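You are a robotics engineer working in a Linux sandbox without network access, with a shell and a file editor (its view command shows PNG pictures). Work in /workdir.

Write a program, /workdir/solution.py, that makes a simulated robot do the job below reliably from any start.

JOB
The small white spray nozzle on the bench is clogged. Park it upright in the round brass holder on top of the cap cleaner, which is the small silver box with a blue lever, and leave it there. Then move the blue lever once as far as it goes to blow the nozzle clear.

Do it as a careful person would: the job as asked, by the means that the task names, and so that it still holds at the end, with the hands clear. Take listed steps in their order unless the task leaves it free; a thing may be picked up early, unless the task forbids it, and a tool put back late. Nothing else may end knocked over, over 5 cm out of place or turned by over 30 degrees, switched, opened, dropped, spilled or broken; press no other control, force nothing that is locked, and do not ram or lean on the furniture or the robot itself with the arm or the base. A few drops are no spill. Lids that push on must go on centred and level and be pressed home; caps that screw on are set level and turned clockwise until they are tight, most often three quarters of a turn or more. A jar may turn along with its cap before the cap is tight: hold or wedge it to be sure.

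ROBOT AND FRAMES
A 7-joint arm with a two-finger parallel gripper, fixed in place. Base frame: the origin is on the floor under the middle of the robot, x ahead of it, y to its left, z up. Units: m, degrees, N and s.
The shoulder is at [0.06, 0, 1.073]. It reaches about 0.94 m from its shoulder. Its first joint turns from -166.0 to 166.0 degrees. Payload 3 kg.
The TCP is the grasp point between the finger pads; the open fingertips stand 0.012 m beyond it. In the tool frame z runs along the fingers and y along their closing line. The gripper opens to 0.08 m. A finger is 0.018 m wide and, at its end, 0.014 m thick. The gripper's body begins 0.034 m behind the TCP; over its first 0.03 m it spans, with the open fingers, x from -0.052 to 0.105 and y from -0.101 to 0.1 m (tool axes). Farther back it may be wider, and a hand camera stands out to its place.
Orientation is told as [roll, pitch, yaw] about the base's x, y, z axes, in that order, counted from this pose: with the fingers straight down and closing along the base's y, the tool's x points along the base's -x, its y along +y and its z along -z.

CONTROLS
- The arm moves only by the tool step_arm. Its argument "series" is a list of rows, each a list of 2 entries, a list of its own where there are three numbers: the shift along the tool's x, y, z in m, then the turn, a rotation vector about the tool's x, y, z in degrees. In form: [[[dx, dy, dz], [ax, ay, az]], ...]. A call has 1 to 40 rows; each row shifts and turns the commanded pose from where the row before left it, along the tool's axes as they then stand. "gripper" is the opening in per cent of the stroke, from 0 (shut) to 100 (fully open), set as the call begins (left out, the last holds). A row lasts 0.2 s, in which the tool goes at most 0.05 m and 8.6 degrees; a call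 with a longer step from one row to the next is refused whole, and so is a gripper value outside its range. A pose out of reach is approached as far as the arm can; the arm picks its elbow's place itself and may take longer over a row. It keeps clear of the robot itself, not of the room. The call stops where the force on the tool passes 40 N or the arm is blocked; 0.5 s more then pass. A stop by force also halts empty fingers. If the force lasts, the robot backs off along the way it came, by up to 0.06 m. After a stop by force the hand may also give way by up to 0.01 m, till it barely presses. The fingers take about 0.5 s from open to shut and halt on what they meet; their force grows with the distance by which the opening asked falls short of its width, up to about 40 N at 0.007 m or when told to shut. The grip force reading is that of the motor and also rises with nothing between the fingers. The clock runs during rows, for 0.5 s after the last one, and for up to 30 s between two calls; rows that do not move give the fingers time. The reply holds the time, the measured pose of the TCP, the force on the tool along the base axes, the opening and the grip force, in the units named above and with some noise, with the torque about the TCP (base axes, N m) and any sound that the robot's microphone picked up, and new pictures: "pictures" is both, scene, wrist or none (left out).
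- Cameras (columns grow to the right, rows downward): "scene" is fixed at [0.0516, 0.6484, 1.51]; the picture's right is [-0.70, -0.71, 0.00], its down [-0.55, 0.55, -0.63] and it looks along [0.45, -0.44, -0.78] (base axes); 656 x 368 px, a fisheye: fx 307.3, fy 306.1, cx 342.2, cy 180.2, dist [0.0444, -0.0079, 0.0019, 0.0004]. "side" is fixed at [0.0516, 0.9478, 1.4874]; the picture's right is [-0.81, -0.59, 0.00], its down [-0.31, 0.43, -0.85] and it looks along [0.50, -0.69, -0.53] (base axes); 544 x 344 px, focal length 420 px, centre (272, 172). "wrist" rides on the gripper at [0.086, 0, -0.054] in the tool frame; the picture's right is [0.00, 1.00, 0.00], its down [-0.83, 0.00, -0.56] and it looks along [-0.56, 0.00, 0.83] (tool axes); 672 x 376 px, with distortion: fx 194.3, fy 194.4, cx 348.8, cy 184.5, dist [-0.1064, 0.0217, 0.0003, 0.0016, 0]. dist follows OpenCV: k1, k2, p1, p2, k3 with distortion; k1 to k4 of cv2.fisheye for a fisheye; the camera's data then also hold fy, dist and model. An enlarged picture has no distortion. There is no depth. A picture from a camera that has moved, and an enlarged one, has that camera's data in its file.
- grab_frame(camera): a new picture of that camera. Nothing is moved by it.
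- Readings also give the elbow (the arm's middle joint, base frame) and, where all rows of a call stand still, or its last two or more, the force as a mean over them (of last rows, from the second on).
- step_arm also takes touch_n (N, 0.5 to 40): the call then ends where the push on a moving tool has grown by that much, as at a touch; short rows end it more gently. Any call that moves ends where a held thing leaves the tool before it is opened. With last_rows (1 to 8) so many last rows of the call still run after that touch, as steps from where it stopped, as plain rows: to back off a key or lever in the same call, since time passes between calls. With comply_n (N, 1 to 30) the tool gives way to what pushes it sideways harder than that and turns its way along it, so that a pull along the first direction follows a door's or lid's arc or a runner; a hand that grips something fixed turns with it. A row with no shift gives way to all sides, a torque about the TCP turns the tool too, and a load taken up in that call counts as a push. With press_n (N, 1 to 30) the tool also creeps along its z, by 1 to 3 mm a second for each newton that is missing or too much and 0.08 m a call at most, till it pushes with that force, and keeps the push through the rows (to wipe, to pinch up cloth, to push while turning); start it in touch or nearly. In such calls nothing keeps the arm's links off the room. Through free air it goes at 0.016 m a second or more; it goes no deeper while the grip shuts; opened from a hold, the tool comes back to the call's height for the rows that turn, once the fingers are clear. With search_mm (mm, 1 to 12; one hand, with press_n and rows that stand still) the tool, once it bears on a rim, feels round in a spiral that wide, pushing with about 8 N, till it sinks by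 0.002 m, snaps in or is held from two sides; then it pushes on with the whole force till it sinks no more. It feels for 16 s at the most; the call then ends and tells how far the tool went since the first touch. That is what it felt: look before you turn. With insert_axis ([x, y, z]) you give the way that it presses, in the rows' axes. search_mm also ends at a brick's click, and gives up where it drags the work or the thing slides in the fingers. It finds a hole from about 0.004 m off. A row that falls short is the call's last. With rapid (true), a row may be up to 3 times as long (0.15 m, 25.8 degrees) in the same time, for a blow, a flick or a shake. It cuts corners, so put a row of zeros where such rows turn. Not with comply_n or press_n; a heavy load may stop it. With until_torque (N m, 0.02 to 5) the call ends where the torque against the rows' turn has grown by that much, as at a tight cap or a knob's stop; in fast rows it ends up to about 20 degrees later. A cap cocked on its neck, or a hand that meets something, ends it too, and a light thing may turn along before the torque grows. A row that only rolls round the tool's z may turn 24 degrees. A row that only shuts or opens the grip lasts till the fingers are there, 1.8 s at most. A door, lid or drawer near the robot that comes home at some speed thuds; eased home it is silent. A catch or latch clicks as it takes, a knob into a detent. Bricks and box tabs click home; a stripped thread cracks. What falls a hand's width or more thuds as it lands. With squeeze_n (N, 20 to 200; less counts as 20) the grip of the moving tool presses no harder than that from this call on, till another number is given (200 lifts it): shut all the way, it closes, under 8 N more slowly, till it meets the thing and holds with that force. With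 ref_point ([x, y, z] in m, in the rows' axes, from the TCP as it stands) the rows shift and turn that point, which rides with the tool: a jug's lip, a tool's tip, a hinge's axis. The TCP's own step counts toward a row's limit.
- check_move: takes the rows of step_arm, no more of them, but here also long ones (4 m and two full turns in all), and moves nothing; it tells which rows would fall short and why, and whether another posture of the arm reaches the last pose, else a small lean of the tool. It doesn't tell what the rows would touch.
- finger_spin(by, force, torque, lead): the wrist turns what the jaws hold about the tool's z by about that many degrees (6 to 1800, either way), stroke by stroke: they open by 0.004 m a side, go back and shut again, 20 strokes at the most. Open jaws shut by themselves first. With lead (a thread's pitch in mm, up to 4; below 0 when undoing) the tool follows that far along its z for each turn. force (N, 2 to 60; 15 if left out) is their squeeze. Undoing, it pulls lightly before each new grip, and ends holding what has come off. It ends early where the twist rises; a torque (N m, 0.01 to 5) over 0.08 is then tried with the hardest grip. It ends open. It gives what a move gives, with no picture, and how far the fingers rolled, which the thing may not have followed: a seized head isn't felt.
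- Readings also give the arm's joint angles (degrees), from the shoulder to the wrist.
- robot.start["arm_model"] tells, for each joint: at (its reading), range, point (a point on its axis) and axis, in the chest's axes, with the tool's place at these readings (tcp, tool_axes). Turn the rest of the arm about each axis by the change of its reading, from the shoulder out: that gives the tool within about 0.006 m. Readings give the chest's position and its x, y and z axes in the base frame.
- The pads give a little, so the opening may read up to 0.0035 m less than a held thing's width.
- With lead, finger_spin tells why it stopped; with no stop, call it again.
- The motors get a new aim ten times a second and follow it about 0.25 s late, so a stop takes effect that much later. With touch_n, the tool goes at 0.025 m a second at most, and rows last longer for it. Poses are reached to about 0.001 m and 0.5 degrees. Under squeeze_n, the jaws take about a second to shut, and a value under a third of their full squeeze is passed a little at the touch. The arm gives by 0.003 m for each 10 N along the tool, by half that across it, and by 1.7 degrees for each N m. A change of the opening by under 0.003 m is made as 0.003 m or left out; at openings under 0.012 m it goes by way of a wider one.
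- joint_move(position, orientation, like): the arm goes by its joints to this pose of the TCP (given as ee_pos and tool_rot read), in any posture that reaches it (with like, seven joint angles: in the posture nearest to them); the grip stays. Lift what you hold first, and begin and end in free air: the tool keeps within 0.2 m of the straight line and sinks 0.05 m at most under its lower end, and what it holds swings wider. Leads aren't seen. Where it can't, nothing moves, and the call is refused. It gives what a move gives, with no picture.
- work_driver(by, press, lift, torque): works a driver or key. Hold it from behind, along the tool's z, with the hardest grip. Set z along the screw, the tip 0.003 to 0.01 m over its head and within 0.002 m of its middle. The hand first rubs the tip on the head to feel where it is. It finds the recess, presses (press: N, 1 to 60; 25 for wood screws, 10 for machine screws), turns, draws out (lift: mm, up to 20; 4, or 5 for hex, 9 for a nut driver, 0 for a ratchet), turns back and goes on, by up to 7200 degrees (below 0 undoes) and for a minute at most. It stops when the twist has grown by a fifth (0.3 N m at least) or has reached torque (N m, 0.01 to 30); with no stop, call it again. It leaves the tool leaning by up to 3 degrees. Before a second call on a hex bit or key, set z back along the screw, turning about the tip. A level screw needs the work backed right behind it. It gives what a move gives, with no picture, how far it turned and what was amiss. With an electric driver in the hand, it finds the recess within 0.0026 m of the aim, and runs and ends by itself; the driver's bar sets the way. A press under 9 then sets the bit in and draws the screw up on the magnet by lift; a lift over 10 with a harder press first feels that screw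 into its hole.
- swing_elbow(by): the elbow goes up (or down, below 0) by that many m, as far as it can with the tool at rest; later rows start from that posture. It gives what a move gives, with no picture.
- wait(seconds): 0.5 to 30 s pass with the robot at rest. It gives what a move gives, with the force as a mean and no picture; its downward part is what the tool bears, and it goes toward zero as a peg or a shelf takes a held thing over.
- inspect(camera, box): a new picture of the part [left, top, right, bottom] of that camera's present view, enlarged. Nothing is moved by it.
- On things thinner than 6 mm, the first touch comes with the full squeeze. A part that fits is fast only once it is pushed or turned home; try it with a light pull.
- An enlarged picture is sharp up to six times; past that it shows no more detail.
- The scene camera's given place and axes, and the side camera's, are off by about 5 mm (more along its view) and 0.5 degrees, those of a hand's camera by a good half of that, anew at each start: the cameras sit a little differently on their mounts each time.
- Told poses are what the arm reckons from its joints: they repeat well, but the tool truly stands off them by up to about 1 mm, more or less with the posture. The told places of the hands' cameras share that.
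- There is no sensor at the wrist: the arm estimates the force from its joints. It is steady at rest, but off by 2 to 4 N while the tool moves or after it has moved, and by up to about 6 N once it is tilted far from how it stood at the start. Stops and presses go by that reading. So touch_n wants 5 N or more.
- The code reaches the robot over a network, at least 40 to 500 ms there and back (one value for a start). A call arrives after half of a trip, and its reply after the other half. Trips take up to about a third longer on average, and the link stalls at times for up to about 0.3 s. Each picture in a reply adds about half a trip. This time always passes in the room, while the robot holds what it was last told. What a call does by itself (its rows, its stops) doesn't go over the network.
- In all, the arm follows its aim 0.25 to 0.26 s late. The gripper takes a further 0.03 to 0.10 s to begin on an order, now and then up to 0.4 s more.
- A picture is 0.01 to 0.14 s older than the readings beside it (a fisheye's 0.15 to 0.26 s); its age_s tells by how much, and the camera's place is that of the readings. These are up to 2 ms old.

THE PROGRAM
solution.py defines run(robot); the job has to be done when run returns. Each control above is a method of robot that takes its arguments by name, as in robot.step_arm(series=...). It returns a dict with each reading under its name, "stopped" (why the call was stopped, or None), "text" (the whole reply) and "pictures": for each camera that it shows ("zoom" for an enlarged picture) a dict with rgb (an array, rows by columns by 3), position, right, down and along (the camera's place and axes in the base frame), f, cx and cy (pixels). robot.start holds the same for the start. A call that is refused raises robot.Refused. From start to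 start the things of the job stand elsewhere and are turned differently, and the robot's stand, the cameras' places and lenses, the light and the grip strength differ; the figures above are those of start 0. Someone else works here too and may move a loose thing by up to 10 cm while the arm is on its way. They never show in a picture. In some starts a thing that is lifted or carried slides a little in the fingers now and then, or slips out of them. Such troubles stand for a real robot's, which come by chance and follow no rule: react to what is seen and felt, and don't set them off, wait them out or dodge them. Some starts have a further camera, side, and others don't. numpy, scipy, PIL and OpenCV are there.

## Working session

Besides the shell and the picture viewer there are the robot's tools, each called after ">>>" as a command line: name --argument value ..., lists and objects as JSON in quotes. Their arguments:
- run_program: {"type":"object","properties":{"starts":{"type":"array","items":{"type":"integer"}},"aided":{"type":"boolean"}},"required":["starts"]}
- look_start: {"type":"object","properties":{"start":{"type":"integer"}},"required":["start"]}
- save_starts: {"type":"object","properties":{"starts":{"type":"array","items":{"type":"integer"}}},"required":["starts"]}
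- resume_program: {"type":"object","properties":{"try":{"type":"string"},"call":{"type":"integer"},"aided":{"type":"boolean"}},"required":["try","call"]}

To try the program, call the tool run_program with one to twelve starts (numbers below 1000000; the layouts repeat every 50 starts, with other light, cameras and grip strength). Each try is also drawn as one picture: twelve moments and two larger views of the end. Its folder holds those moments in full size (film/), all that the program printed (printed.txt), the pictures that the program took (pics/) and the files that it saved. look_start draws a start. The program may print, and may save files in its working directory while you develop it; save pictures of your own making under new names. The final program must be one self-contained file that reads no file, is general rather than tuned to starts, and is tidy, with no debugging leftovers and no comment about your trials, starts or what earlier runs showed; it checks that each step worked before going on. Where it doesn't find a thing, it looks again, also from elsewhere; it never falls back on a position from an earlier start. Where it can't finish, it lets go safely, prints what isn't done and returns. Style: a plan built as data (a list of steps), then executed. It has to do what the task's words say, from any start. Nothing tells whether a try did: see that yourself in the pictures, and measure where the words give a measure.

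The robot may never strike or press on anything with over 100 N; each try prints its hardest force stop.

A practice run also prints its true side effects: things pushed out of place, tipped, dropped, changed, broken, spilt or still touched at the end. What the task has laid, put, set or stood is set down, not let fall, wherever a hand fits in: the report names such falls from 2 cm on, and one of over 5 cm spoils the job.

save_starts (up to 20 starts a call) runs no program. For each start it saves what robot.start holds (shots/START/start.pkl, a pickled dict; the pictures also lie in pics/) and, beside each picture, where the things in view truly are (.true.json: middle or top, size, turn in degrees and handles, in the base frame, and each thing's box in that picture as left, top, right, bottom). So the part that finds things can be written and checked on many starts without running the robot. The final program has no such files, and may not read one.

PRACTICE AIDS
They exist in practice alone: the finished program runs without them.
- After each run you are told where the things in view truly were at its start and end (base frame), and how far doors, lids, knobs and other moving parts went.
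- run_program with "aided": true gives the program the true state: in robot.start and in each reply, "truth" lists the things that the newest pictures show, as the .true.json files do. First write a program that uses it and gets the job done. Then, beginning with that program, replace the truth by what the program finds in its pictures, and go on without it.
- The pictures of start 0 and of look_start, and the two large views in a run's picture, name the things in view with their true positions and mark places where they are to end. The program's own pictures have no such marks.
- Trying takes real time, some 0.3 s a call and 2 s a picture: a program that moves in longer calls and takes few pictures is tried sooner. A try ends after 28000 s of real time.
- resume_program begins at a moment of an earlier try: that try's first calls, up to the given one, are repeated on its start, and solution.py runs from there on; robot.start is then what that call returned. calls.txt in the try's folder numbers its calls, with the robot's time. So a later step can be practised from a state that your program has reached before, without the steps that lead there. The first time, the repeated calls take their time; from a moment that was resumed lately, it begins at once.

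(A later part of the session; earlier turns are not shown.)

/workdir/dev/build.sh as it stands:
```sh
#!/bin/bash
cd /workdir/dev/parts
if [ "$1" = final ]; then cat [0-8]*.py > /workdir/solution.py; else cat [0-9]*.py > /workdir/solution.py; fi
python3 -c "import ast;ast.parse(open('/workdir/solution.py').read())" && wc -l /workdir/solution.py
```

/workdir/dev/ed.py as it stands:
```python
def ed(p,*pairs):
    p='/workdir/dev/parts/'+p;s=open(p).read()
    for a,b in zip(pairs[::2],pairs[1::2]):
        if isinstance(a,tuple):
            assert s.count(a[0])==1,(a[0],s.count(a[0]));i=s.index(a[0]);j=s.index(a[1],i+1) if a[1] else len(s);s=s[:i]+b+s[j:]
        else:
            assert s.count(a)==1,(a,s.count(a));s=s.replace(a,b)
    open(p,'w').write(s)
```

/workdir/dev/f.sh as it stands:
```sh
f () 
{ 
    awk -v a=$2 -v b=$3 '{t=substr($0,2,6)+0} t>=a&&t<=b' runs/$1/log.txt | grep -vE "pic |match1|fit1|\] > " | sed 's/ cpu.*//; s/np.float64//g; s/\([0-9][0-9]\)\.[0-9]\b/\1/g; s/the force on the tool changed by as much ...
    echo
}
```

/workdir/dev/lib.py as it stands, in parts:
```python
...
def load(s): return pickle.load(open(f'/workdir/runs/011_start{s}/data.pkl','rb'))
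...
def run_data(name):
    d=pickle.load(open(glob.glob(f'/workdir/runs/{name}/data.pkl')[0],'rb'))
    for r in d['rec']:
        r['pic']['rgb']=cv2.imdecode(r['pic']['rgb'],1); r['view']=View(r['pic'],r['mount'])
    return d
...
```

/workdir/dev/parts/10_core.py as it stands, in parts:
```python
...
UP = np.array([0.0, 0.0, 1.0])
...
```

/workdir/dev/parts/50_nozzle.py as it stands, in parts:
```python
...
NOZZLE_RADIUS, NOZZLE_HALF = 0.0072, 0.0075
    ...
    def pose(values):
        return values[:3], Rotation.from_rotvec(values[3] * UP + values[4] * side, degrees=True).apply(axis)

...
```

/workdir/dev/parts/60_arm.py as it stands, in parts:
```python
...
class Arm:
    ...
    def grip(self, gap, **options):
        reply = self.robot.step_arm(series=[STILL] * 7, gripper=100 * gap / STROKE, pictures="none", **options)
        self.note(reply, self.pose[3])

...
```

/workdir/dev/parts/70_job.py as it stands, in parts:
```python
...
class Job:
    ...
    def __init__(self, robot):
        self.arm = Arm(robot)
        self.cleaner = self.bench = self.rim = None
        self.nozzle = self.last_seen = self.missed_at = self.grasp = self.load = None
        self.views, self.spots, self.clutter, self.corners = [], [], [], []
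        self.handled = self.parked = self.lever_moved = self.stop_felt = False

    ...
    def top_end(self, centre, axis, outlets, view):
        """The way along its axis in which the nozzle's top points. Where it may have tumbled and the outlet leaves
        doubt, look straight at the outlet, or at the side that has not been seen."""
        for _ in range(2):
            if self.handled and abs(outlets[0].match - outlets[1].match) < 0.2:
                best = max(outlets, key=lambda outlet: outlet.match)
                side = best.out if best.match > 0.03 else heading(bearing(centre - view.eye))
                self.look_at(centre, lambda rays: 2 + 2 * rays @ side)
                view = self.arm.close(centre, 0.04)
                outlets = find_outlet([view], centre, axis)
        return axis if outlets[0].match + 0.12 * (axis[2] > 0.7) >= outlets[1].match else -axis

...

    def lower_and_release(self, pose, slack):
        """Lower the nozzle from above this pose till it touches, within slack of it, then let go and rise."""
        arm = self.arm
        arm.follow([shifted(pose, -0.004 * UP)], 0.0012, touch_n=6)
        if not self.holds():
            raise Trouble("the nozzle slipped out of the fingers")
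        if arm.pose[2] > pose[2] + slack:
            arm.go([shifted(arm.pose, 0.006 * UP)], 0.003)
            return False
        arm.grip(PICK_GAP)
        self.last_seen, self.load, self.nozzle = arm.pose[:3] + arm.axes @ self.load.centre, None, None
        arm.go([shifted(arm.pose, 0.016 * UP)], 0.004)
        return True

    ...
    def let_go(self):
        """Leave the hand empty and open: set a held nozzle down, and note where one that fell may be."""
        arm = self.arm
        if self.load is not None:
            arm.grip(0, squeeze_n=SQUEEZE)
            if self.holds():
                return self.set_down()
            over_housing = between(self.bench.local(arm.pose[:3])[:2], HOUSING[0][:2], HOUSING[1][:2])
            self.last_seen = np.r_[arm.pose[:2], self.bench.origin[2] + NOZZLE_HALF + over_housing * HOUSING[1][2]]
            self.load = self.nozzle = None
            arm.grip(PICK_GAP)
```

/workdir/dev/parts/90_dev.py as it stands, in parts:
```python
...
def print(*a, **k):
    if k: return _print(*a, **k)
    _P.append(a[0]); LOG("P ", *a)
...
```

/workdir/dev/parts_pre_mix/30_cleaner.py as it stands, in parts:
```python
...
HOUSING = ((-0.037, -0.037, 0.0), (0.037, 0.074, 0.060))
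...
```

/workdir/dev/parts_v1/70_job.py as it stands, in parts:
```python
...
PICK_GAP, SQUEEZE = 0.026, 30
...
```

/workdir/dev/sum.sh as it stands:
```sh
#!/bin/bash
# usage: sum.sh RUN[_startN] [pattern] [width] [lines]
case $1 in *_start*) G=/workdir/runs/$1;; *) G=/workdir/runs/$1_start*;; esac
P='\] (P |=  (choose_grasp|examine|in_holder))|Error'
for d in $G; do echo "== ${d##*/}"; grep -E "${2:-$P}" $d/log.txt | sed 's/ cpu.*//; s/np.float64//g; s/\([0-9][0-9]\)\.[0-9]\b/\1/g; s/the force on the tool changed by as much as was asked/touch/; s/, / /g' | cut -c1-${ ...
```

>>> run_program --starts '[235,188,285,238,211,229]' --aided true

```text
start 235: the program ran to its end; ended at 213 s after 113 calls; force stops 0; side effects: none; picture: runs/029_start235/film.png
truly, at the start (base frame, m): clogged nozzle middle [0.383, 0.257, 0.887], turned -51.0 degrees; cap cleaner spigot top [0.59, 0.12, 0.944], turned 180.0 degrees; cap cleaner air lever middle [0.597, 0.064, 0.977], turned to -0.0 degrees (shut 0.0, open 35.0); compressor switch middle [0.676, -0.33, 1.059], turned to -0.0 degrees (shut 0.0, open 50.0); clogged caps dish middle [0.45, -0.141, 0.888], turned -90.0 degrees
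truly, at the end (base frame, m): clogged nozzle middle [0.589, 0.119, 0.951], turned 112.0 degrees; cap cleaner spigot top [0.59, 0.12, 0.944], turned 180.0 degrees; cap cleaner air lever middle [0.597, 0.064, 0.977], turned to -0.0 degrees (shut 0.0, open 35.0); ink bottle cap middle [0.43, 0.34, 1.021], turned -90.0 degrees; ink bottle middle [0.43, 0.34, 0.947], turned -90.0 degrees; ink bottle cap middle [0.43, 0.42, 1.021], turned -90.0 degrees; ink mixer cup middle [0.63, 0.36, 0.975], slid to -0.0 (shut 0.0, open 0.005); ink bottle middle [0.43, 0.42, 0.947], turned -90.0 degrees; clogged caps dish middle [0.45, -0.141, 0.888], turned -90.0 degrees; ink mixer switch middle [0.542, 0.39, 0.906], turned to -0.0 degrees (shut 0.0, open 50.0)
truly, parts that move: cap cleaner air lever turns from 0 (shut) to 35 (open) degrees: -0 at the start, -0 to 35 on the way, -0 at the end; compressor switch turns from 0 (shut) to 50 (open) degrees: -0 at the start, -0 to -0 on the way, -0 at the end; ink mixer cup slides from 0 (shut) to 5 (open) mm: -0 at the start, -0 to -0 on the way, -0 at the end; ink mixer switch turns from 0 (shut) to 50 (open) degrees: -0 at the start, -0 to -0 on the way, -0 at the end; compressor drain valve turns from 0 (shut) to 90 (open) degrees: 0 at the start, 0 to 0 on the way, 0 at the end; black tint pump slides from 0 (shut) to 13 (open) mm: -0 at the start, -0 to -0 on the way, -0 at the end; blue tint pump slides from 0 (shut) to 13 (open) mm: -0 at the start, -0 to -0 on the way, -0 at the end; yellow tint pump slides from 0 (shut) to 13 (open) mm: -0 at the start, -0 to -0 on the way, -0 at the end
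213.2 1 s been moved once to its stop.

start 188: the program ran to its end; ended at 383 s after 207 calls; force stops 0; side effects: none; picture: runs/029_start188/film.png
truly, at the start (base frame, m): clogged nozzle middle [0.445, 0.383, 0.887], turned 71.0 degrees; cap cleaner spigot top [0.368, 0.537, 0.944], turned -135.0 degrees; cap cleaner air lever middle [0.412, 0.503, 0.977], turned to -0.0 degrees (shut 0.0, open 35.0); compressor switch middle [0.747, 0.28, 1.059], turned to -0.0 degrees (shut 0.0, open 50.0); compressor drain valve middle [0.731, 0.236, 0.949], turned to 0.0 degrees (shut 0.0, open 90.0); red spray paint nozzle middle [0.792, -0.226, 1.068], slid to -0.0 (shut 0.0, open 0.003); clogged caps dish middle [0.444, 0.263, 0.888], turned -45.0 degrees; red spray paint middle [0.792, -0.226, 0.968], turned 135.0 degrees
truly, at the end (base frame, m): clogged nozzle middle [0.368, 0.537, 0.951], turned 55.0 degrees; cap cleaner spigot top [0.368, 0.537, 0.944], turned -135.0 degrees; cap cleaner air lever middle [0.412, 0.503, 0.977], turned to -0.0 degrees (shut 0.0, open 35.0); ink bottle cap middle [0.099, 0.58, 1.021], turned -45.0 degrees; ink bottle middle [0.099, 0.58, 0.947], turned -45.0 degrees; ink bottle cap middle [0.042, 0.636, 1.021], turned -45.0 degrees; ink mixer cup middle [0.226, 0.735, 0.975], slid to -0.0 (shut 0.0, open 0.005); ink bottle middle [0.042, 0.636, 0.947], turned -45.0 degrees; clogged caps dish middle [0.444, 0.263, 0.888], turned -45.0 degrees; ink mixer switch middle [0.142, 0.694, 0.906], turned to -0.0 degrees (shut 0.0, open 50.0)
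truly, parts that move: cap cleaner air lever turns from 0 (shut) to 35 (open) degrees: -0 at the start, -0 to 35 on the way, -0 at the end; compressor switch turns from 0 (shut) to 50 (open) degrees: -0 at the start, -0 to -0 on the way, -0 at the end; compressor drain valve turns from 0 (shut) to 90 (open) degrees: 0 at the start, 0 to 0 on the way, 0 at the end; red spray paint nozzle slides from 0 (shut) to 3 (open) mm: -0 at the start, -0 to -0 on the way, -0 at the end; ink mixer cup slides from 0 (shut) to 5 (open) mm: -0 at the start, -0 to -0 on the way, -0 at the end; ink mixer switch turns from 0 (shut) to 50 (open) degrees: -0 at the start, -0 to -0 on the way, -0 at the end; black tint pump slides from 0 (shut) to 13 (open) mm: -0 at the start, -0 to -0 on the way, -0 at the end; blue tint pump slides from 0 (shut) to 13 (open) mm: -0 at the start, -0 to -0 on the way, -0 at the end
382.5 2 s been moved once to its stop.

start 285: the program ran to its end; ended at 1046 s after 526 calls; force stops 0; side effects: clogged cap on the floor; clogged cap was dropped, not set down; picture: runs/029_start285/film.png
truly, at the start (base frame, m): clogged nozzle middle [0.383, 0.257, 0.887], turned -51.0 degrees; cap cleaner spigot top [0.59, 0.12, 0.944], turned -180.0 degrees; cap cleaner air lever middle [0.597, 0.064, 0.977], turned to -0.0 degrees (shut 0.0, open 35.0); ink bottle cap middle [0.43, 0.34, 1.021], turned -90.0 degrees; ink bottle cap middle [0.43, 0.42, 1.021], turned -90.0 degrees; ink bottle middle [0.43, 0.34, 0.947], turned -90.0 degrees; ink bottle middle [0.43, 0.42, 0.947], turned -90.0 degrees; stirring stick middle [0.425, 0.62, 0.988], turned -90.0 degrees; ink mixer cup middle [0.63, 0.36, 0.975], slid to -0.0 (shut 0.0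, open 0.005); stirring stick middle [0.475, 0.62, 0.988], turned -90.0 degrees; ink mixer switch middle [0.541, 0.39, 0.906], turned to -0.0 degrees (shut 0.0, open 50.0)
truly, at the end (base frame, m): clogged nozzle middle [0.091, 0.654, 0.007], turned -56.0 degrees; cap cleaner spigot top [0.59, 0.12, 0.944], turned -180.0 degrees; cap cleaner air lever middle [0.597, 0.064, 0.977], turned to -0.0 degrees (shut 0.0, open 35.0); ink bottle cap middle [0.43, 0.34, 1.021], turned -90.0 degrees; ink bottle middle [0.43, 0.34, 0.947], turned -90.0 degrees; ink bottle cap middle [0.43, 0.42, 1.021], turned -90.0 degrees; ink mixer cup middle [0.63, 0.36, 0.975], slid to -0.0 (shut 0.0, open 0.005); ink bottle middle [0.43, 0.42, 0.947], turned -90.0 degrees; clogged caps dish middle [0.45, -0.141, 0.888], turned -90.0 degrees; ink mixer switch middle [0.541, 0.39, 0.906], turned to -0.0 degrees (shut 0.0, open 50.0)
truly, parts that move: cap cleaner air lever turns from 0 (shut) to 35 (open) degrees: -0 at the start, -0 to -0 on the way, -0 at the end; ink mixer cup slides from 0 (shut) to 5 (open) mm: -0 at the start, -0 to -0 on the way, -0 at the end; ink mixer switch turns from 0 (shut) to 50 (open) degrees: -0 at the start, -0 to -0 on the way, -0 at the end; compressor switch turns from 0 (shut) to 50 (open) degrees: -0 at the start, -0 to -0 on the way, -0 at the end; compressor drain valve turns from 0 (shut) to 90 (open) degrees: 0 at the start, 0 to 0 on the way, 0 at the end; black tint pump slides from 0 (shut) to 13 (open) mm: -0 at the start, -0 to -0 on the way, -0 at the end; blue tint pump slides from 0 (shut) to 13 (open) mm: -0 at the start, -0 to -0 on the way, -0 at the end; yellow tint pump slides from 0 (shut) to 13 (open) mm: -0 at the start, -0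 to -0 on the way, -0 at the end
1045.5 6 e holder; take the hand clear.

start 238: the program ran to its end; ended at 423 s after 227 calls; force stops 0; side effects: none; picture: runs/029_start238/film.png
truly, at the start (base frame, m): clogged nozzle middle [0.445, 0.383, 0.887], turned 71.0 degrees; cap cleaner spigot top [0.368, 0.537, 0.944], turned -135.0 degrees; cap cleaner air lever middle [0.412, 0.503, 0.977], turned to -0.0 degrees (shut 0.0, open 35.0); clogged caps dish middle [0.444, 0.263, 0.888], turned -45.0 degrees; compressor switch middle [0.747, 0.28, 1.059], turned to -0.0 degrees (shut 0.0, open 50.0)
truly, at the end (base frame, m): clogged nozzle middle [0.367, 0.538, 0.951], turned 100.0 degrees; cap cleaner spigot top [0.368, 0.537, 0.944], turned -135.0 degrees; cap cleaner air lever middle [0.412, 0.503, 0.977], turned to -0.0 degrees (shut 0.0, open 35.0); ink bottle cap middle [0.099, 0.58, 1.021], turned -45.0 degrees; ink bottle middle [0.099, 0.58, 0.947], turned -45.0 degrees; ink bottle cap middle [0.042, 0.636, 1.021], turned -45.0 degrees; ink mixer cup middle [0.226, 0.735, 0.975], slid to -0.0 (shut 0.0, open 0.005); ink bottle middle [0.042, 0.636, 0.947], turned -45.0 degrees; clogged caps dish middle [0.444, 0.263, 0.888], turned -45.0 degrees; ink mixer switch middle [0.142, 0.694, 0.906], turned to -0.0 degrees (shut 0.0, open 50.0)
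truly, parts that move: cap cleaner air lever turns from 0 (shut) to 35 (open) degrees: -0 at the start, -0 to 35 on the way, -0 at the end; compressor switch turns from 0 (shut) to 50 (open) degrees: -0 at the start, -0 to -0 on the way, -0 at the end; ink mixer cup slides from 0 (shut) to 5 (open) mm: -0 at the start, -0 to -0 on the way, -0 at the end; ink mixer switch turns from 0 (shut) to 50 (open) degrees: -0 at the start, -0 to -0 on the way, -0 at the end; compressor drain valve turns from 0 (shut) to 90 (open) degrees: 0 at the start, 0 to 0 on the way, 0 at the end; black tint pump slides from 0 (shut) to 13 (open) mm: -0 at the start, -0 to -0 on the way, -0 at the end; blue tint pump slides from 0 (shut) to 13 (open) mm: -0 at the start, -0 to -0 on the way, -0 at the end; right aerosol bench drawer slides from 0 (shut) to 360 (open) mm: 0 at the start, 0 to 0 on the way, 0 at the end
423.0 2 s been moved once to its stop.

start 211: the program ran to its end; ended at 329 s after 149 calls; force stops 0; side effects: none; picture: runs/029_start211/film.png
truly, at the start (base frame, m): clogged nozzle middle [0.439, 0.407, 0.887], turned 2.0 degrees; cap cleaner spigot top [0.403, 0.573, 0.944], turned -135.0 degrees; cap cleaner air lever middle [0.447, 0.538, 0.977], turned to -0.0 degrees (shut 0.0, open 35.0); ink bottle cap middle [0.134, 0.615, 1.021], turned -45.0 degrees; ink bottle cap middle [0.078, 0.672, 1.021], turned -45.0 degrees; ink bottle middle [0.134, 0.615, 0.947], turned -45.0 degrees; ink bottle middle [0.078, 0.672, 0.947], turned -45.0 degrees; stirring stick middle [-0.067, 0.81, 0.988], turned -45.0 degrees; stirring stick middle [-0.032, 0.845, 0.988], turned -45.0 degrees; ink mixer switch middle [0.178, 0.729, 0.906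], turned to -0.0 degrees (shut 0.0, open 50.0)
truly, at the end (base frame, m): clogged nozzle middle [0.402, 0.572, 0.951], turned -167.0 degrees; cap cleaner spigot top [0.403, 0.573, 0.944], turned -135.0 degrees; cap cleaner air lever middle [0.447, 0.538, 0.977], turned to -0.0 degrees (shut 0.0, open 35.0); ink bottle cap middle [0.134, 0.615, 1.021], turned -45.0 degrees; ink bottle middle [0.134, 0.615, 0.947], turned -45.0 degrees; ink bottle cap middle [0.078, 0.672, 1.021], turned -45.0 degrees; ink mixer cup middle [0.261, 0.771, 0.975], slid to -0.0 (shut 0.0, open 0.005); ink bottle middle [0.078, 0.672, 0.947], turned -45.0 degrees; ink mixer switch middle [0.178, 0.729, 0.906], turned to -0.0 degrees (shut 0.0, open 50.0)
truly, parts that move: cap cleaner air lever turns from 0 (shut) to 35 (open) degrees: -0 at the start, -0 to 35 on the way, -0 at the end; ink mixer switch turns from 0 (shut) to 50 (open) degrees: -0 at the start, -0 to -0 on the way, -0 at the end; ink mixer cup slides from 0 (shut) to 5 (open) mm: -0 at the start, -0 to -0 on the way, -0 at the end; compressor switch turns from 0 (shut) to 50 (open) degrees: -0 at the start, -0 to -0 on the way, -0 at the end; compressor drain valve turns from 0 (shut) to 90 (open) degrees: 0 at the start, 0 to 0 on the way, 0 at the end; black tint pump slides from 0 (shut) to 13 (open) mm: -0 at the start, -0 to -0 on the way, -0 at the end; blue tint pump slides from 0 (shut) to 13 (open) mm: -0 at the start, -0 to -0 on the way, -0 at the end; right aerosol bench drawer slides from 0 (shut) to 360 (open) mm: 0 at the start, 0 to 0 on the way, 0 at the end
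329.0 1 s been moved once to its stop.

start 229: the program ran to its end; ended at 754 s after 394 calls; force stops 0; side effects: none; picture: runs/029_start229/film.png
truly, at the start (base frame, m): clogged nozzle middle [0.11, 0.692, 0.887], turned -76.0 degrees; cap cleaner spigot top [0.368, 0.537, 0.944], turned -135.0 degrees; cap cleaner air lever middle [0.412, 0.503, 0.977], turned to -0.0 degrees (shut 0.0, open 35.0); ink bottle cap middle [0.099, 0.58, 1.021], turned -45.0 degrees; ink bottle cap middle [0.042, 0.636, 1.021], turned -45.0 degrees; ink bottle middle [0.099, 0.58, 0.947], turned -45.0 degrees; ink mixer cup middle [0.226, 0.735, 0.975], slid to -0.0 (shut 0.0, open 0.005); ink bottle middle [0.042, 0.636, 0.947], turned -45.0 degrees
truly, at the end (base frame, m): clogged nozzle middle [0.367, 0.537, 0.951], turned 156.0 degrees; cap cleaner spigot top [0.368, 0.537, 0.944], turned -135.0 degrees; cap cleaner air lever middle [0.412, 0.503, 0.977], turned to -0.0 degrees (shut 0.0, open 35.0); ink bottle cap middle [0.099, 0.58, 1.021], turned -45.0 degrees; ink bottle middle [0.099, 0.58, 0.947], turned -45.0 degrees; ink bottle cap middle [0.042, 0.636, 1.021], turned -45.0 degrees; clogged caps dish middle [0.38, 0.327, 0.888], turned -45.0 degrees; ink mixer cup middle [0.226, 0.735, 0.975], slid to -0.0 (shut 0.0, open 0.005); ink bottle middle [0.042, 0.636, 0.947], turned -45.0 degrees; ink mixer switch middle [0.142, 0.694, 0.906], turned to -0.0 degrees (shut 0.0, open 50.0)
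truly, parts that move: cap cleaner air lever turns from 0 (shut) to 35 (open) degrees: -0 at the start, -0 to 35 on the way, -0 at the end; ink mixer cup slides from 0 (shut) to 5 (open) mm: -0 at the start, -0 to -0 on the way, -0 at the end; ink mixer switch turns from 0 (shut) to 50 (open) degrees: -0 at the start, -0 to -0 on the way, -0 at the end; compressor switch turns from 0 (shut) to 50 (open) degrees: -0 at the start, -0 to -0 on the way, -0 at the end; compressor drain valve turns from 0 (shut) to 90 (open) degrees: 0 at the start, 0 to 0 on the way, 0 at the end; black tint pump slides from 0 (shut) to 13 (open) mm: -0 at the start, -0 to -0 on the way, -0 at the end; blue tint pump slides from 0 (shut) to 13 (open) mm: -0 at the start, -0 to -0 on the way, -0 at the end; yellow tint pump slides from 0 (shut) to 13 (open) mm: -0 at the start, -0 to -0 on the way, -0 at the end
754.2 2 s been moved once to its stop.
```

```bash
cd /workdir; dev/sum.sh 029_start285 '\] (P |! |> (drag|clear)|=  (choose_grasp|examine|in_holder))|Error|joint_move|passed|40 N|left the tool' 190 24;  dev/sum.sh 029_start229 '\] (P |! |> (drag|clear)|=  (choose_grasp|examine|in_holder))|Error|joint_move|passed|40 N' 150 40
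```

```text
== 029_start285
[  83] =  examine ([-136 -209 11] ([-135 -207 7.4] [0.0 -0.0 1.0]))
[  83] =  choose_grasp (([-135 -207 20] 90 35) 0 'gap' 26 'room' 26 0.03)
[ 105] P dish {'name': 'clogged caps dish' 'centre': [0.45 -0.141 0.888] 'size': [0.13 0.09 0.016] 'yaw': -90 'tilt': 0 'foot_top_z': [0.88 0.896]}
[ 116] P  Could not park the nozzle in the holder: the nozzle slipped out of the fingers.
[ 128] !  way there is no free way
[ 128] !  examine there is no free way
[ 128] !  way there is no free way
[ 128] !  way there is no free way
[ 128] !  way there is no free way
[ 128] !  way there is no free way
[ 128] !  examine there is no free way
[ 128] !  way there is no free way
[ 128] !  examine there is no free way
[ 128] !  way there is no free way
[ 128] !  examine there is no free way
[ 128] > clear_hand
[ 128] !  way there is no free way
[ 179]    swing joint_move None [0.4443 -0.0732 1.2454] [0.0 61 162] [-2.6 -57 -11 162 -46 16 -139] 
[ 205]    swing joint_move None [0.4223 0.4501 1.2008] [0.4 -0.1 -0.2] [49 2.5 1.4 96 0.1 80 51] 
[ 240] =  examine ([-173 -34 11] None)
[ 255] =  examine ([-304 -37 11] None)
[ 268] =  examine ([534 95 11] None)
[ 301] =  examine ([-175 111 11] None)
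[ 316] =  examine ([-302 111 11] None)
== 029_start229
[  78] =  examine ([-294 -73 11] ([-291 -72 7.0] [0.0 0.0 1.0]))
[  78] =  choose_grasp (([-318 -75 17] 95 0) 1 'gap' 80 'room' 7.9 1.24)
[ 108] =  choose_grasp (([-315 -61 17] 245 0) 1 'gap' 80 'room' 7.5 1.39)
[ 167] =  examine ([-29 -147 6.4] ([-29 -148 7.2] [0.0 0.0 1.0]))
[ 167] =  choose_grasp (([-29 -148 20] 45 35) 0 'gap' 26 'room' 41 0.02)
[ 182] P dish {'name': 'clogged caps dish' 'centre': [0.38 0.327 0.888] 'size': [0.13 0.09 0.016] 'yaw': -45 'tilt': 0 'foot_top_z': [0.88 0.896]}
[ 188] P  Could not park the nozzle in the holder: the nozzle slipped out of the fingers.
[ 199] =  examine ([160 -132 7.5] None)
[ 240] =  examine ([129 -167 11] ([134 -165 10] [0.99 0.12 0.01]))
[ 240] =  choose_grasp (([137 -160 19] 60 47) 2 'gap' 26 'room' -2.3 4.34)
[ 279] =  choose_grasp (([137 -160 19] 60 47) 2 'gap' 26 'room' -1.9 4.11)
[ 279] > drag
[ 332] =  examine ([143 -148 10] ([147 -140 10] [0.99 0.13 -0.01]))
[ 332] =  choose_grasp (([149 -138 20] 52 -28) 1 'gap' 26 'room' 26 0.48)
[ 377] =  examine ([15 -143 9.3] ([14 -144 6.9] [0.0 -0.0 -1.0]))
[ 377] =  choose_grasp (([14 -144 19] 45 47) 2 'gap' 26 'room' 37 0.82)
[ 429] =  examine ([-37 -178 10] ([-30 -174 6.7] [1.0 -0.01 0.0]))
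[ 429] =  choose_grasp (([-28 -171 15] 44 -20) 1 'gap' 26 'room' 32 0.52)
[ 471] =  examine ([-4.9 -145 9.5] ([-5.8 -146 6.9] [-0.0 -0.0 -1.0]))
[ 471] =  choose_grasp (([-5.8 -146 19] 45 47) 2 'gap' 26 'room' 37 0.82)
[ 522] =  examine ([-38 -179 11] ([-36 -177 7.0] [1.0 0.02 -0.01]))
[ 522] =  choose_grasp (([-34 -175 16] 46 -28) 1 'gap' 26 'room' 22 0.49)
[ 566] =  examine ([-25 -141 8.7] ([-25 -140 7.0] [-0.0 -0.0 -1.0]))
[ 566] =  choose_grasp (([-25 -140 19] 45 47) 2 'gap' 26 'room' 27 0.82)
[ 609] =  examine ([-37 -177 11] ([-32 -177 6.7] [-1.0 -0.03 0.0]))
[ 609] !  present_nozzle the nozzle does not stand free
[ 609] P  Could not stand the nozzle where it can be taken: the nozzle does not stand free.
[ 618] =  examine ([-32 -177 6.7] ([-32 -176 7.2] [-1.0 -0.03 -0.01]))
[ 618] =  choose_grasp (([-34 -178 16] 47 47) 1 'gap' 26 'room' 28 0.48)
[ 664] =  examine ([-37 -146 9.0] ([-34 -147 7.3] [-0.0 0.0 1.0]))
[ 664] =  choose_grasp (([-34 -147 20] 45 35) 0 'gap' 26 'room' 37 0.02)
[ 701] =  in_holder ([-0.0 -0.4 72] 'err[-0.4 -0.2 2.7]t0')
[ 748] =  in_holder ([-0.0 -0.2 72] 'err[-0.3 -0.1 2.7]t0')
[ 748] > clear_hand
[ 754] P  The nozzle stands in the holder and the lever has been moved once to its stop.
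```

```bash
cd /workdir; grep -E "find_pose|find_outlet" runs/029_start229/log.txt | awk '{t=substr($0,2,6)+0} t>=330' | sed 's/ cpu.*//; s/np.float64//g; s/, / /g; s/\([0-9][0-9]\)\.[0-9]\b/\1/g' | cut -c1-200; cd dev; python3 - <<'E'
from lib import *
d=run_data('029_start285')
last=None
for i,r in enumerate(d['rec']):
    t=r['truth']
    if t and t['centre']!=last: print(i,r['n'],r['tag'],t['centre'],t.get('tilt')); last=t['centre']
E
cd ..; . dev/f.sh; f 029_start285 104 128 | grep -v chk | head -14
```

```text
[ 332] =  find_outlet {1: (0.0 None) -1: (0.0 None)}
[ 371] =  find_pose [([14 -144 6.9] [-0.0 0.0 1.0] 0.81 'err[-0.3 -0.0 1.0]t180') ([14 -144 6.8] [-0.32 0.95 -0.02] 0.6 'err[-0.3 0.2 0.8]t180')]
[ 371] =  find_outlet {1: (0.35 [1.0 -0.1 0.0]) -1: (0.45 [1.0 -0.0 0.0])}
[ 377] =  find_outlet {1: (0.45 [1.0 -0.2 0.0]) -1: (0.73 [1.0 -0.1 0.0])}
[ 413] =  find_pose [([-30 -174 5.9] [-0.0 -0.0 1.0] 0.39 'err[-0.5 -0.1 -0.0]t90') ([-30 -174 6.7] [1.0 -0.01 0.0] 0.87 'err[0.0 -0.1 0.8]t90')]
[ 413] =  find_outlet {1: (0.0 None) -1: (0.0 None)}
[ 422] =  find_outlet {1: (0.0 None) -1: (0.0 None)}
[ 429] =  find_outlet {1: (0.0 None) -1: (0.0 None)}
[ 463] =  find_pose [([-5.8 -146 6.9] [0.0 0.0 1.0] 0.79 'err[0.2 -0.1 1.0]t180') ([-6.5 -145 5.7] [-0.11 0.99 -0.02] 0.55 'err[0.5 1.3 -0.2]t180')]
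[ 463] =  find_outlet {1: (0.39 [1.0 -0.0 -0.0]) -1: (0.46 [1.0 -0.0 -0.0])}
[ 471] =  find_outlet {1: (0.46 [1.0 -0.1 -0.0]) -1: (0.77 [1.0 -0.0 -0.0])}
[ 506] =  find_pose [([-37 -177 5.4] [0.0 0.0 1.0] 0.36 'err[0.1 1.1 -0.6]t90') ([-36 -177 7.0] [1.0 0.02 -0.01] 0.87 'err[0.5 0.3 1.1]t90')]
[ 506] =  find_outlet {1: (0.0 None) -1: (0.0 None)}
[ 515] =  find_outlet {1: (0.0 None) -1: (0.0 None)}
[ 522] =  find_outlet {1: (0.0 None) -1: (0.0 None)}
[ 558] =  find_pose [([-25 -140 7.0] [0.0 0.0 1.0] 0.84 'err[-0.2 -0.1 1.1]t180') ([-25 -139 6.8] [0.07 1.0 -0.01] 0.55 'err[0.0 0.1 0.9]t180')]
[ 558] =  find_outlet {1: (0.39 [1.0 0.2 -0.0]) -1: (0.49 [0.9 0.3 -0.0])}
[ 566] =  find_outlet {1: (0.45 [1.0 0.2 -0.0]) -1: (0.73 [1.0 0.2 -0.0])}
[ 600] =  find_pose [([-32 -177 7.2] [0.0 0.0 1.0] 0.44 'err[-0.1 -0.2 1.2]t90') ([-32 -177 6.7] [1.0 0.03 -0.0] 0.83 'err[-0.6 -0.1 0.8]t90')]
[ 600] =  find_outlet {1: (0.06 [-0.0 0.7 -0.7]) -1: (0.19 [-0.0 0.6 -0.8])}
[ 607] =  find_outlet {1: (0.35 [-0.0 -0.1 -1.0]) -1: (0.42 [-0.0 0.2 -1.0])}
[ 609] =  find_outlet {1: (0.34 [-0.0 -0.0 -1.0]) -1: (0.44 [-0.0 0.2 -1.0])}
[ 618] =  find_pose [([-33 -177 6.4] [-0.0 -0.0 1.0] 0.46 'err[-0.8 0.4 0.5]t90') ([-32 -176 7.2] [1.0 0.03 0.01] 0.81 'err[-0.1 0.2 1.2]t90')]
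[ 618] =  find_outlet {1: (0.14 [-0.0 0.7 -0.7]) -1: (0.37 [-0.0 0.5 -0.9])}
[ 655] =  find_pose [([-34 -147 7.3] [-0.0 0.0 1.0] 0.85 'err[0.4 -0.5 1.4]t0') ([-34 -146 6.8] [0.78 0.63 -0.02] 0.56 'err[0.9 -0.3 0.9]t0')]
[ 655] =  find_outlet {1: (0.4 [0.4 0.9 -0.0]) -1: (0.22 [0.4 0.9 -0.0])}
[ 664] =  find_outlet {1: (0.78 [0.4 0.9 -0.0]) -1: (0.47 [0.4 0.9 -0.0])}
0 2 find_cleaner [0.383, 0.257, 0.887] 0
23 53 check_load [0.383, 0.257, 0.899] 0
24 62 examine [0.091, 0.654, 0.007] 0
[ 105]    call 52 6 {} [0.3841 0.2566 0.9124] [0.1 34 -179] F [0.1 -0.3 1.5] gap 0.0137 [-1.8 -10 38 158 -84 13 -62] 
[ 105] =  check_load ([-7.4 0.1 10] 'err[0.9 -0.5 0.7]t0')
[ 105] P dish {'name': 'clogged caps dish' 'centre': [0.45 -0.141 0.888] 'size': [0.13 0.09 0.016] 'yaw': -90 'tilt': 0 'foot_top_z': [0.88 0.896]}
[ 105] =  way (([239 -136 62] 91 30) 'room' [25 61] [22] 'z' [32 61 67 40 40 69 62])
[ 113]    call 55 27 {} [0.4521 -0.1198 0.9435] [-0.2 30 -180] F [1.0 -0.6 1.5] gap 0.0137 [21 -4.0 -56 147 -124 -17 -87] 
[ 116]    call 56 7 {'gripper': 32} [0.452 -0.1196 0.9434] [-0.2 30 -180] F [0.9 -0.5 1.4] gap 0.0258 [21 -4.0 -57 147 -124 -17 -87]  heard: thud thud thud
[ 116] P  Could not park the nozzle in the holder: the nozzle slipped out of the fingers.
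[ 118]    call 57 7 {'gripper': 0.0 'squeeze_n': 30} [0.452 -0.1196 0.9434] [-0.2 30 -180] F [0.8 -0.5 1.5] gap 0.0 [21 -4.0 -57 147 -124 -17 -87] 
[ 121]    call 58 7 {'gripper': 32} [0.452 -0.1196 0.9434] [-0.2 30 -180] F [0.9 -0.6 1.5] gap 0.0258 [21 -4.0 -57 147 -124 -17 -87] 
[ 121] =  way (([204 -157 73] 30 35) 'room' [61 70] [52] 'z' [63 62 62 56 80 80 73])
[ 127]    call 60 11 {} [0.431 -0.0835 0.9538] [0.4 35 120] F [-0.5 -0.7 1.2] gap 0.0258 [-93 -51 76 145 -128 -31 7.5] 
```

```bash
cd /workdir/dev; python3 - <<'E'
from ed import ed
ed('70_job.py',
"        self.nozzle = self.last_seen = self.missed_at = self.grasp = self.load = None\n",
"        self.nozzle = self.last_seen = self.missed_at = self.grasp = self.load = None\n        self.likely_top = UP\n",
"outlets[0].match + 0.12 * (axis[2] > 0.7) >= outlets[1].match","outlets[0].match + 0.12 * axis @ self.likely_top >= outlets[1].match",
"""        arm.grip(PICK_GAP)
        self.last_seen, self.load, self.nozzle = arm.pose[:3] + arm.axes @ self.load.centre, None, None
""","""        self.release(arm.pose[:3] + arm.axes @ self.load.centre)
""",
"""    def lower_and_release(self""",'''    def release(self, place):
        """Open the fingers, and note where and how the nozzle is likely to be now."""
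        self.arm.grip(PICK_GAP)
        self.last_seen, self.likely_top = place, self.arm.axes @ self.load.top
        self.load = self.nozzle = None

    def lower_and_release(self''',
"""            self.last_seen = np.r_[arm.pose[:2], self.bench.origin[2] + NOZZLE_HALF + over_housing * HOUSING[1][2]]
            self.load = self.nozzle = None
            arm.grip(PICK_GAP)""","""            self.release(np.r_[arm.pose[:2], self.bench.origin[2] + NOZZLE_HALF + over_housing * HOUSING[1][2]])""")
E
./build.sh; cp -r parts parts_030; tail -c 400 parts/70_job.py
```

```text
1706 /workdir/solution.py
fell may be."""
        arm = self.arm
        if self.load is not None:
            arm.grip(0, squeeze_n=SQUEEZE)
            if self.holds():
                return self.set_down()
            over_housing = between(self.bench.local(arm.pose[:3])[:2], HOUSING[0][:2], HOUSING[1][:2])
            self.release(np.r_[arm.pose[:2], self.bench.origin[2] + NOZZLE_HALF + over_housing * HOUSING[1][2]])
```

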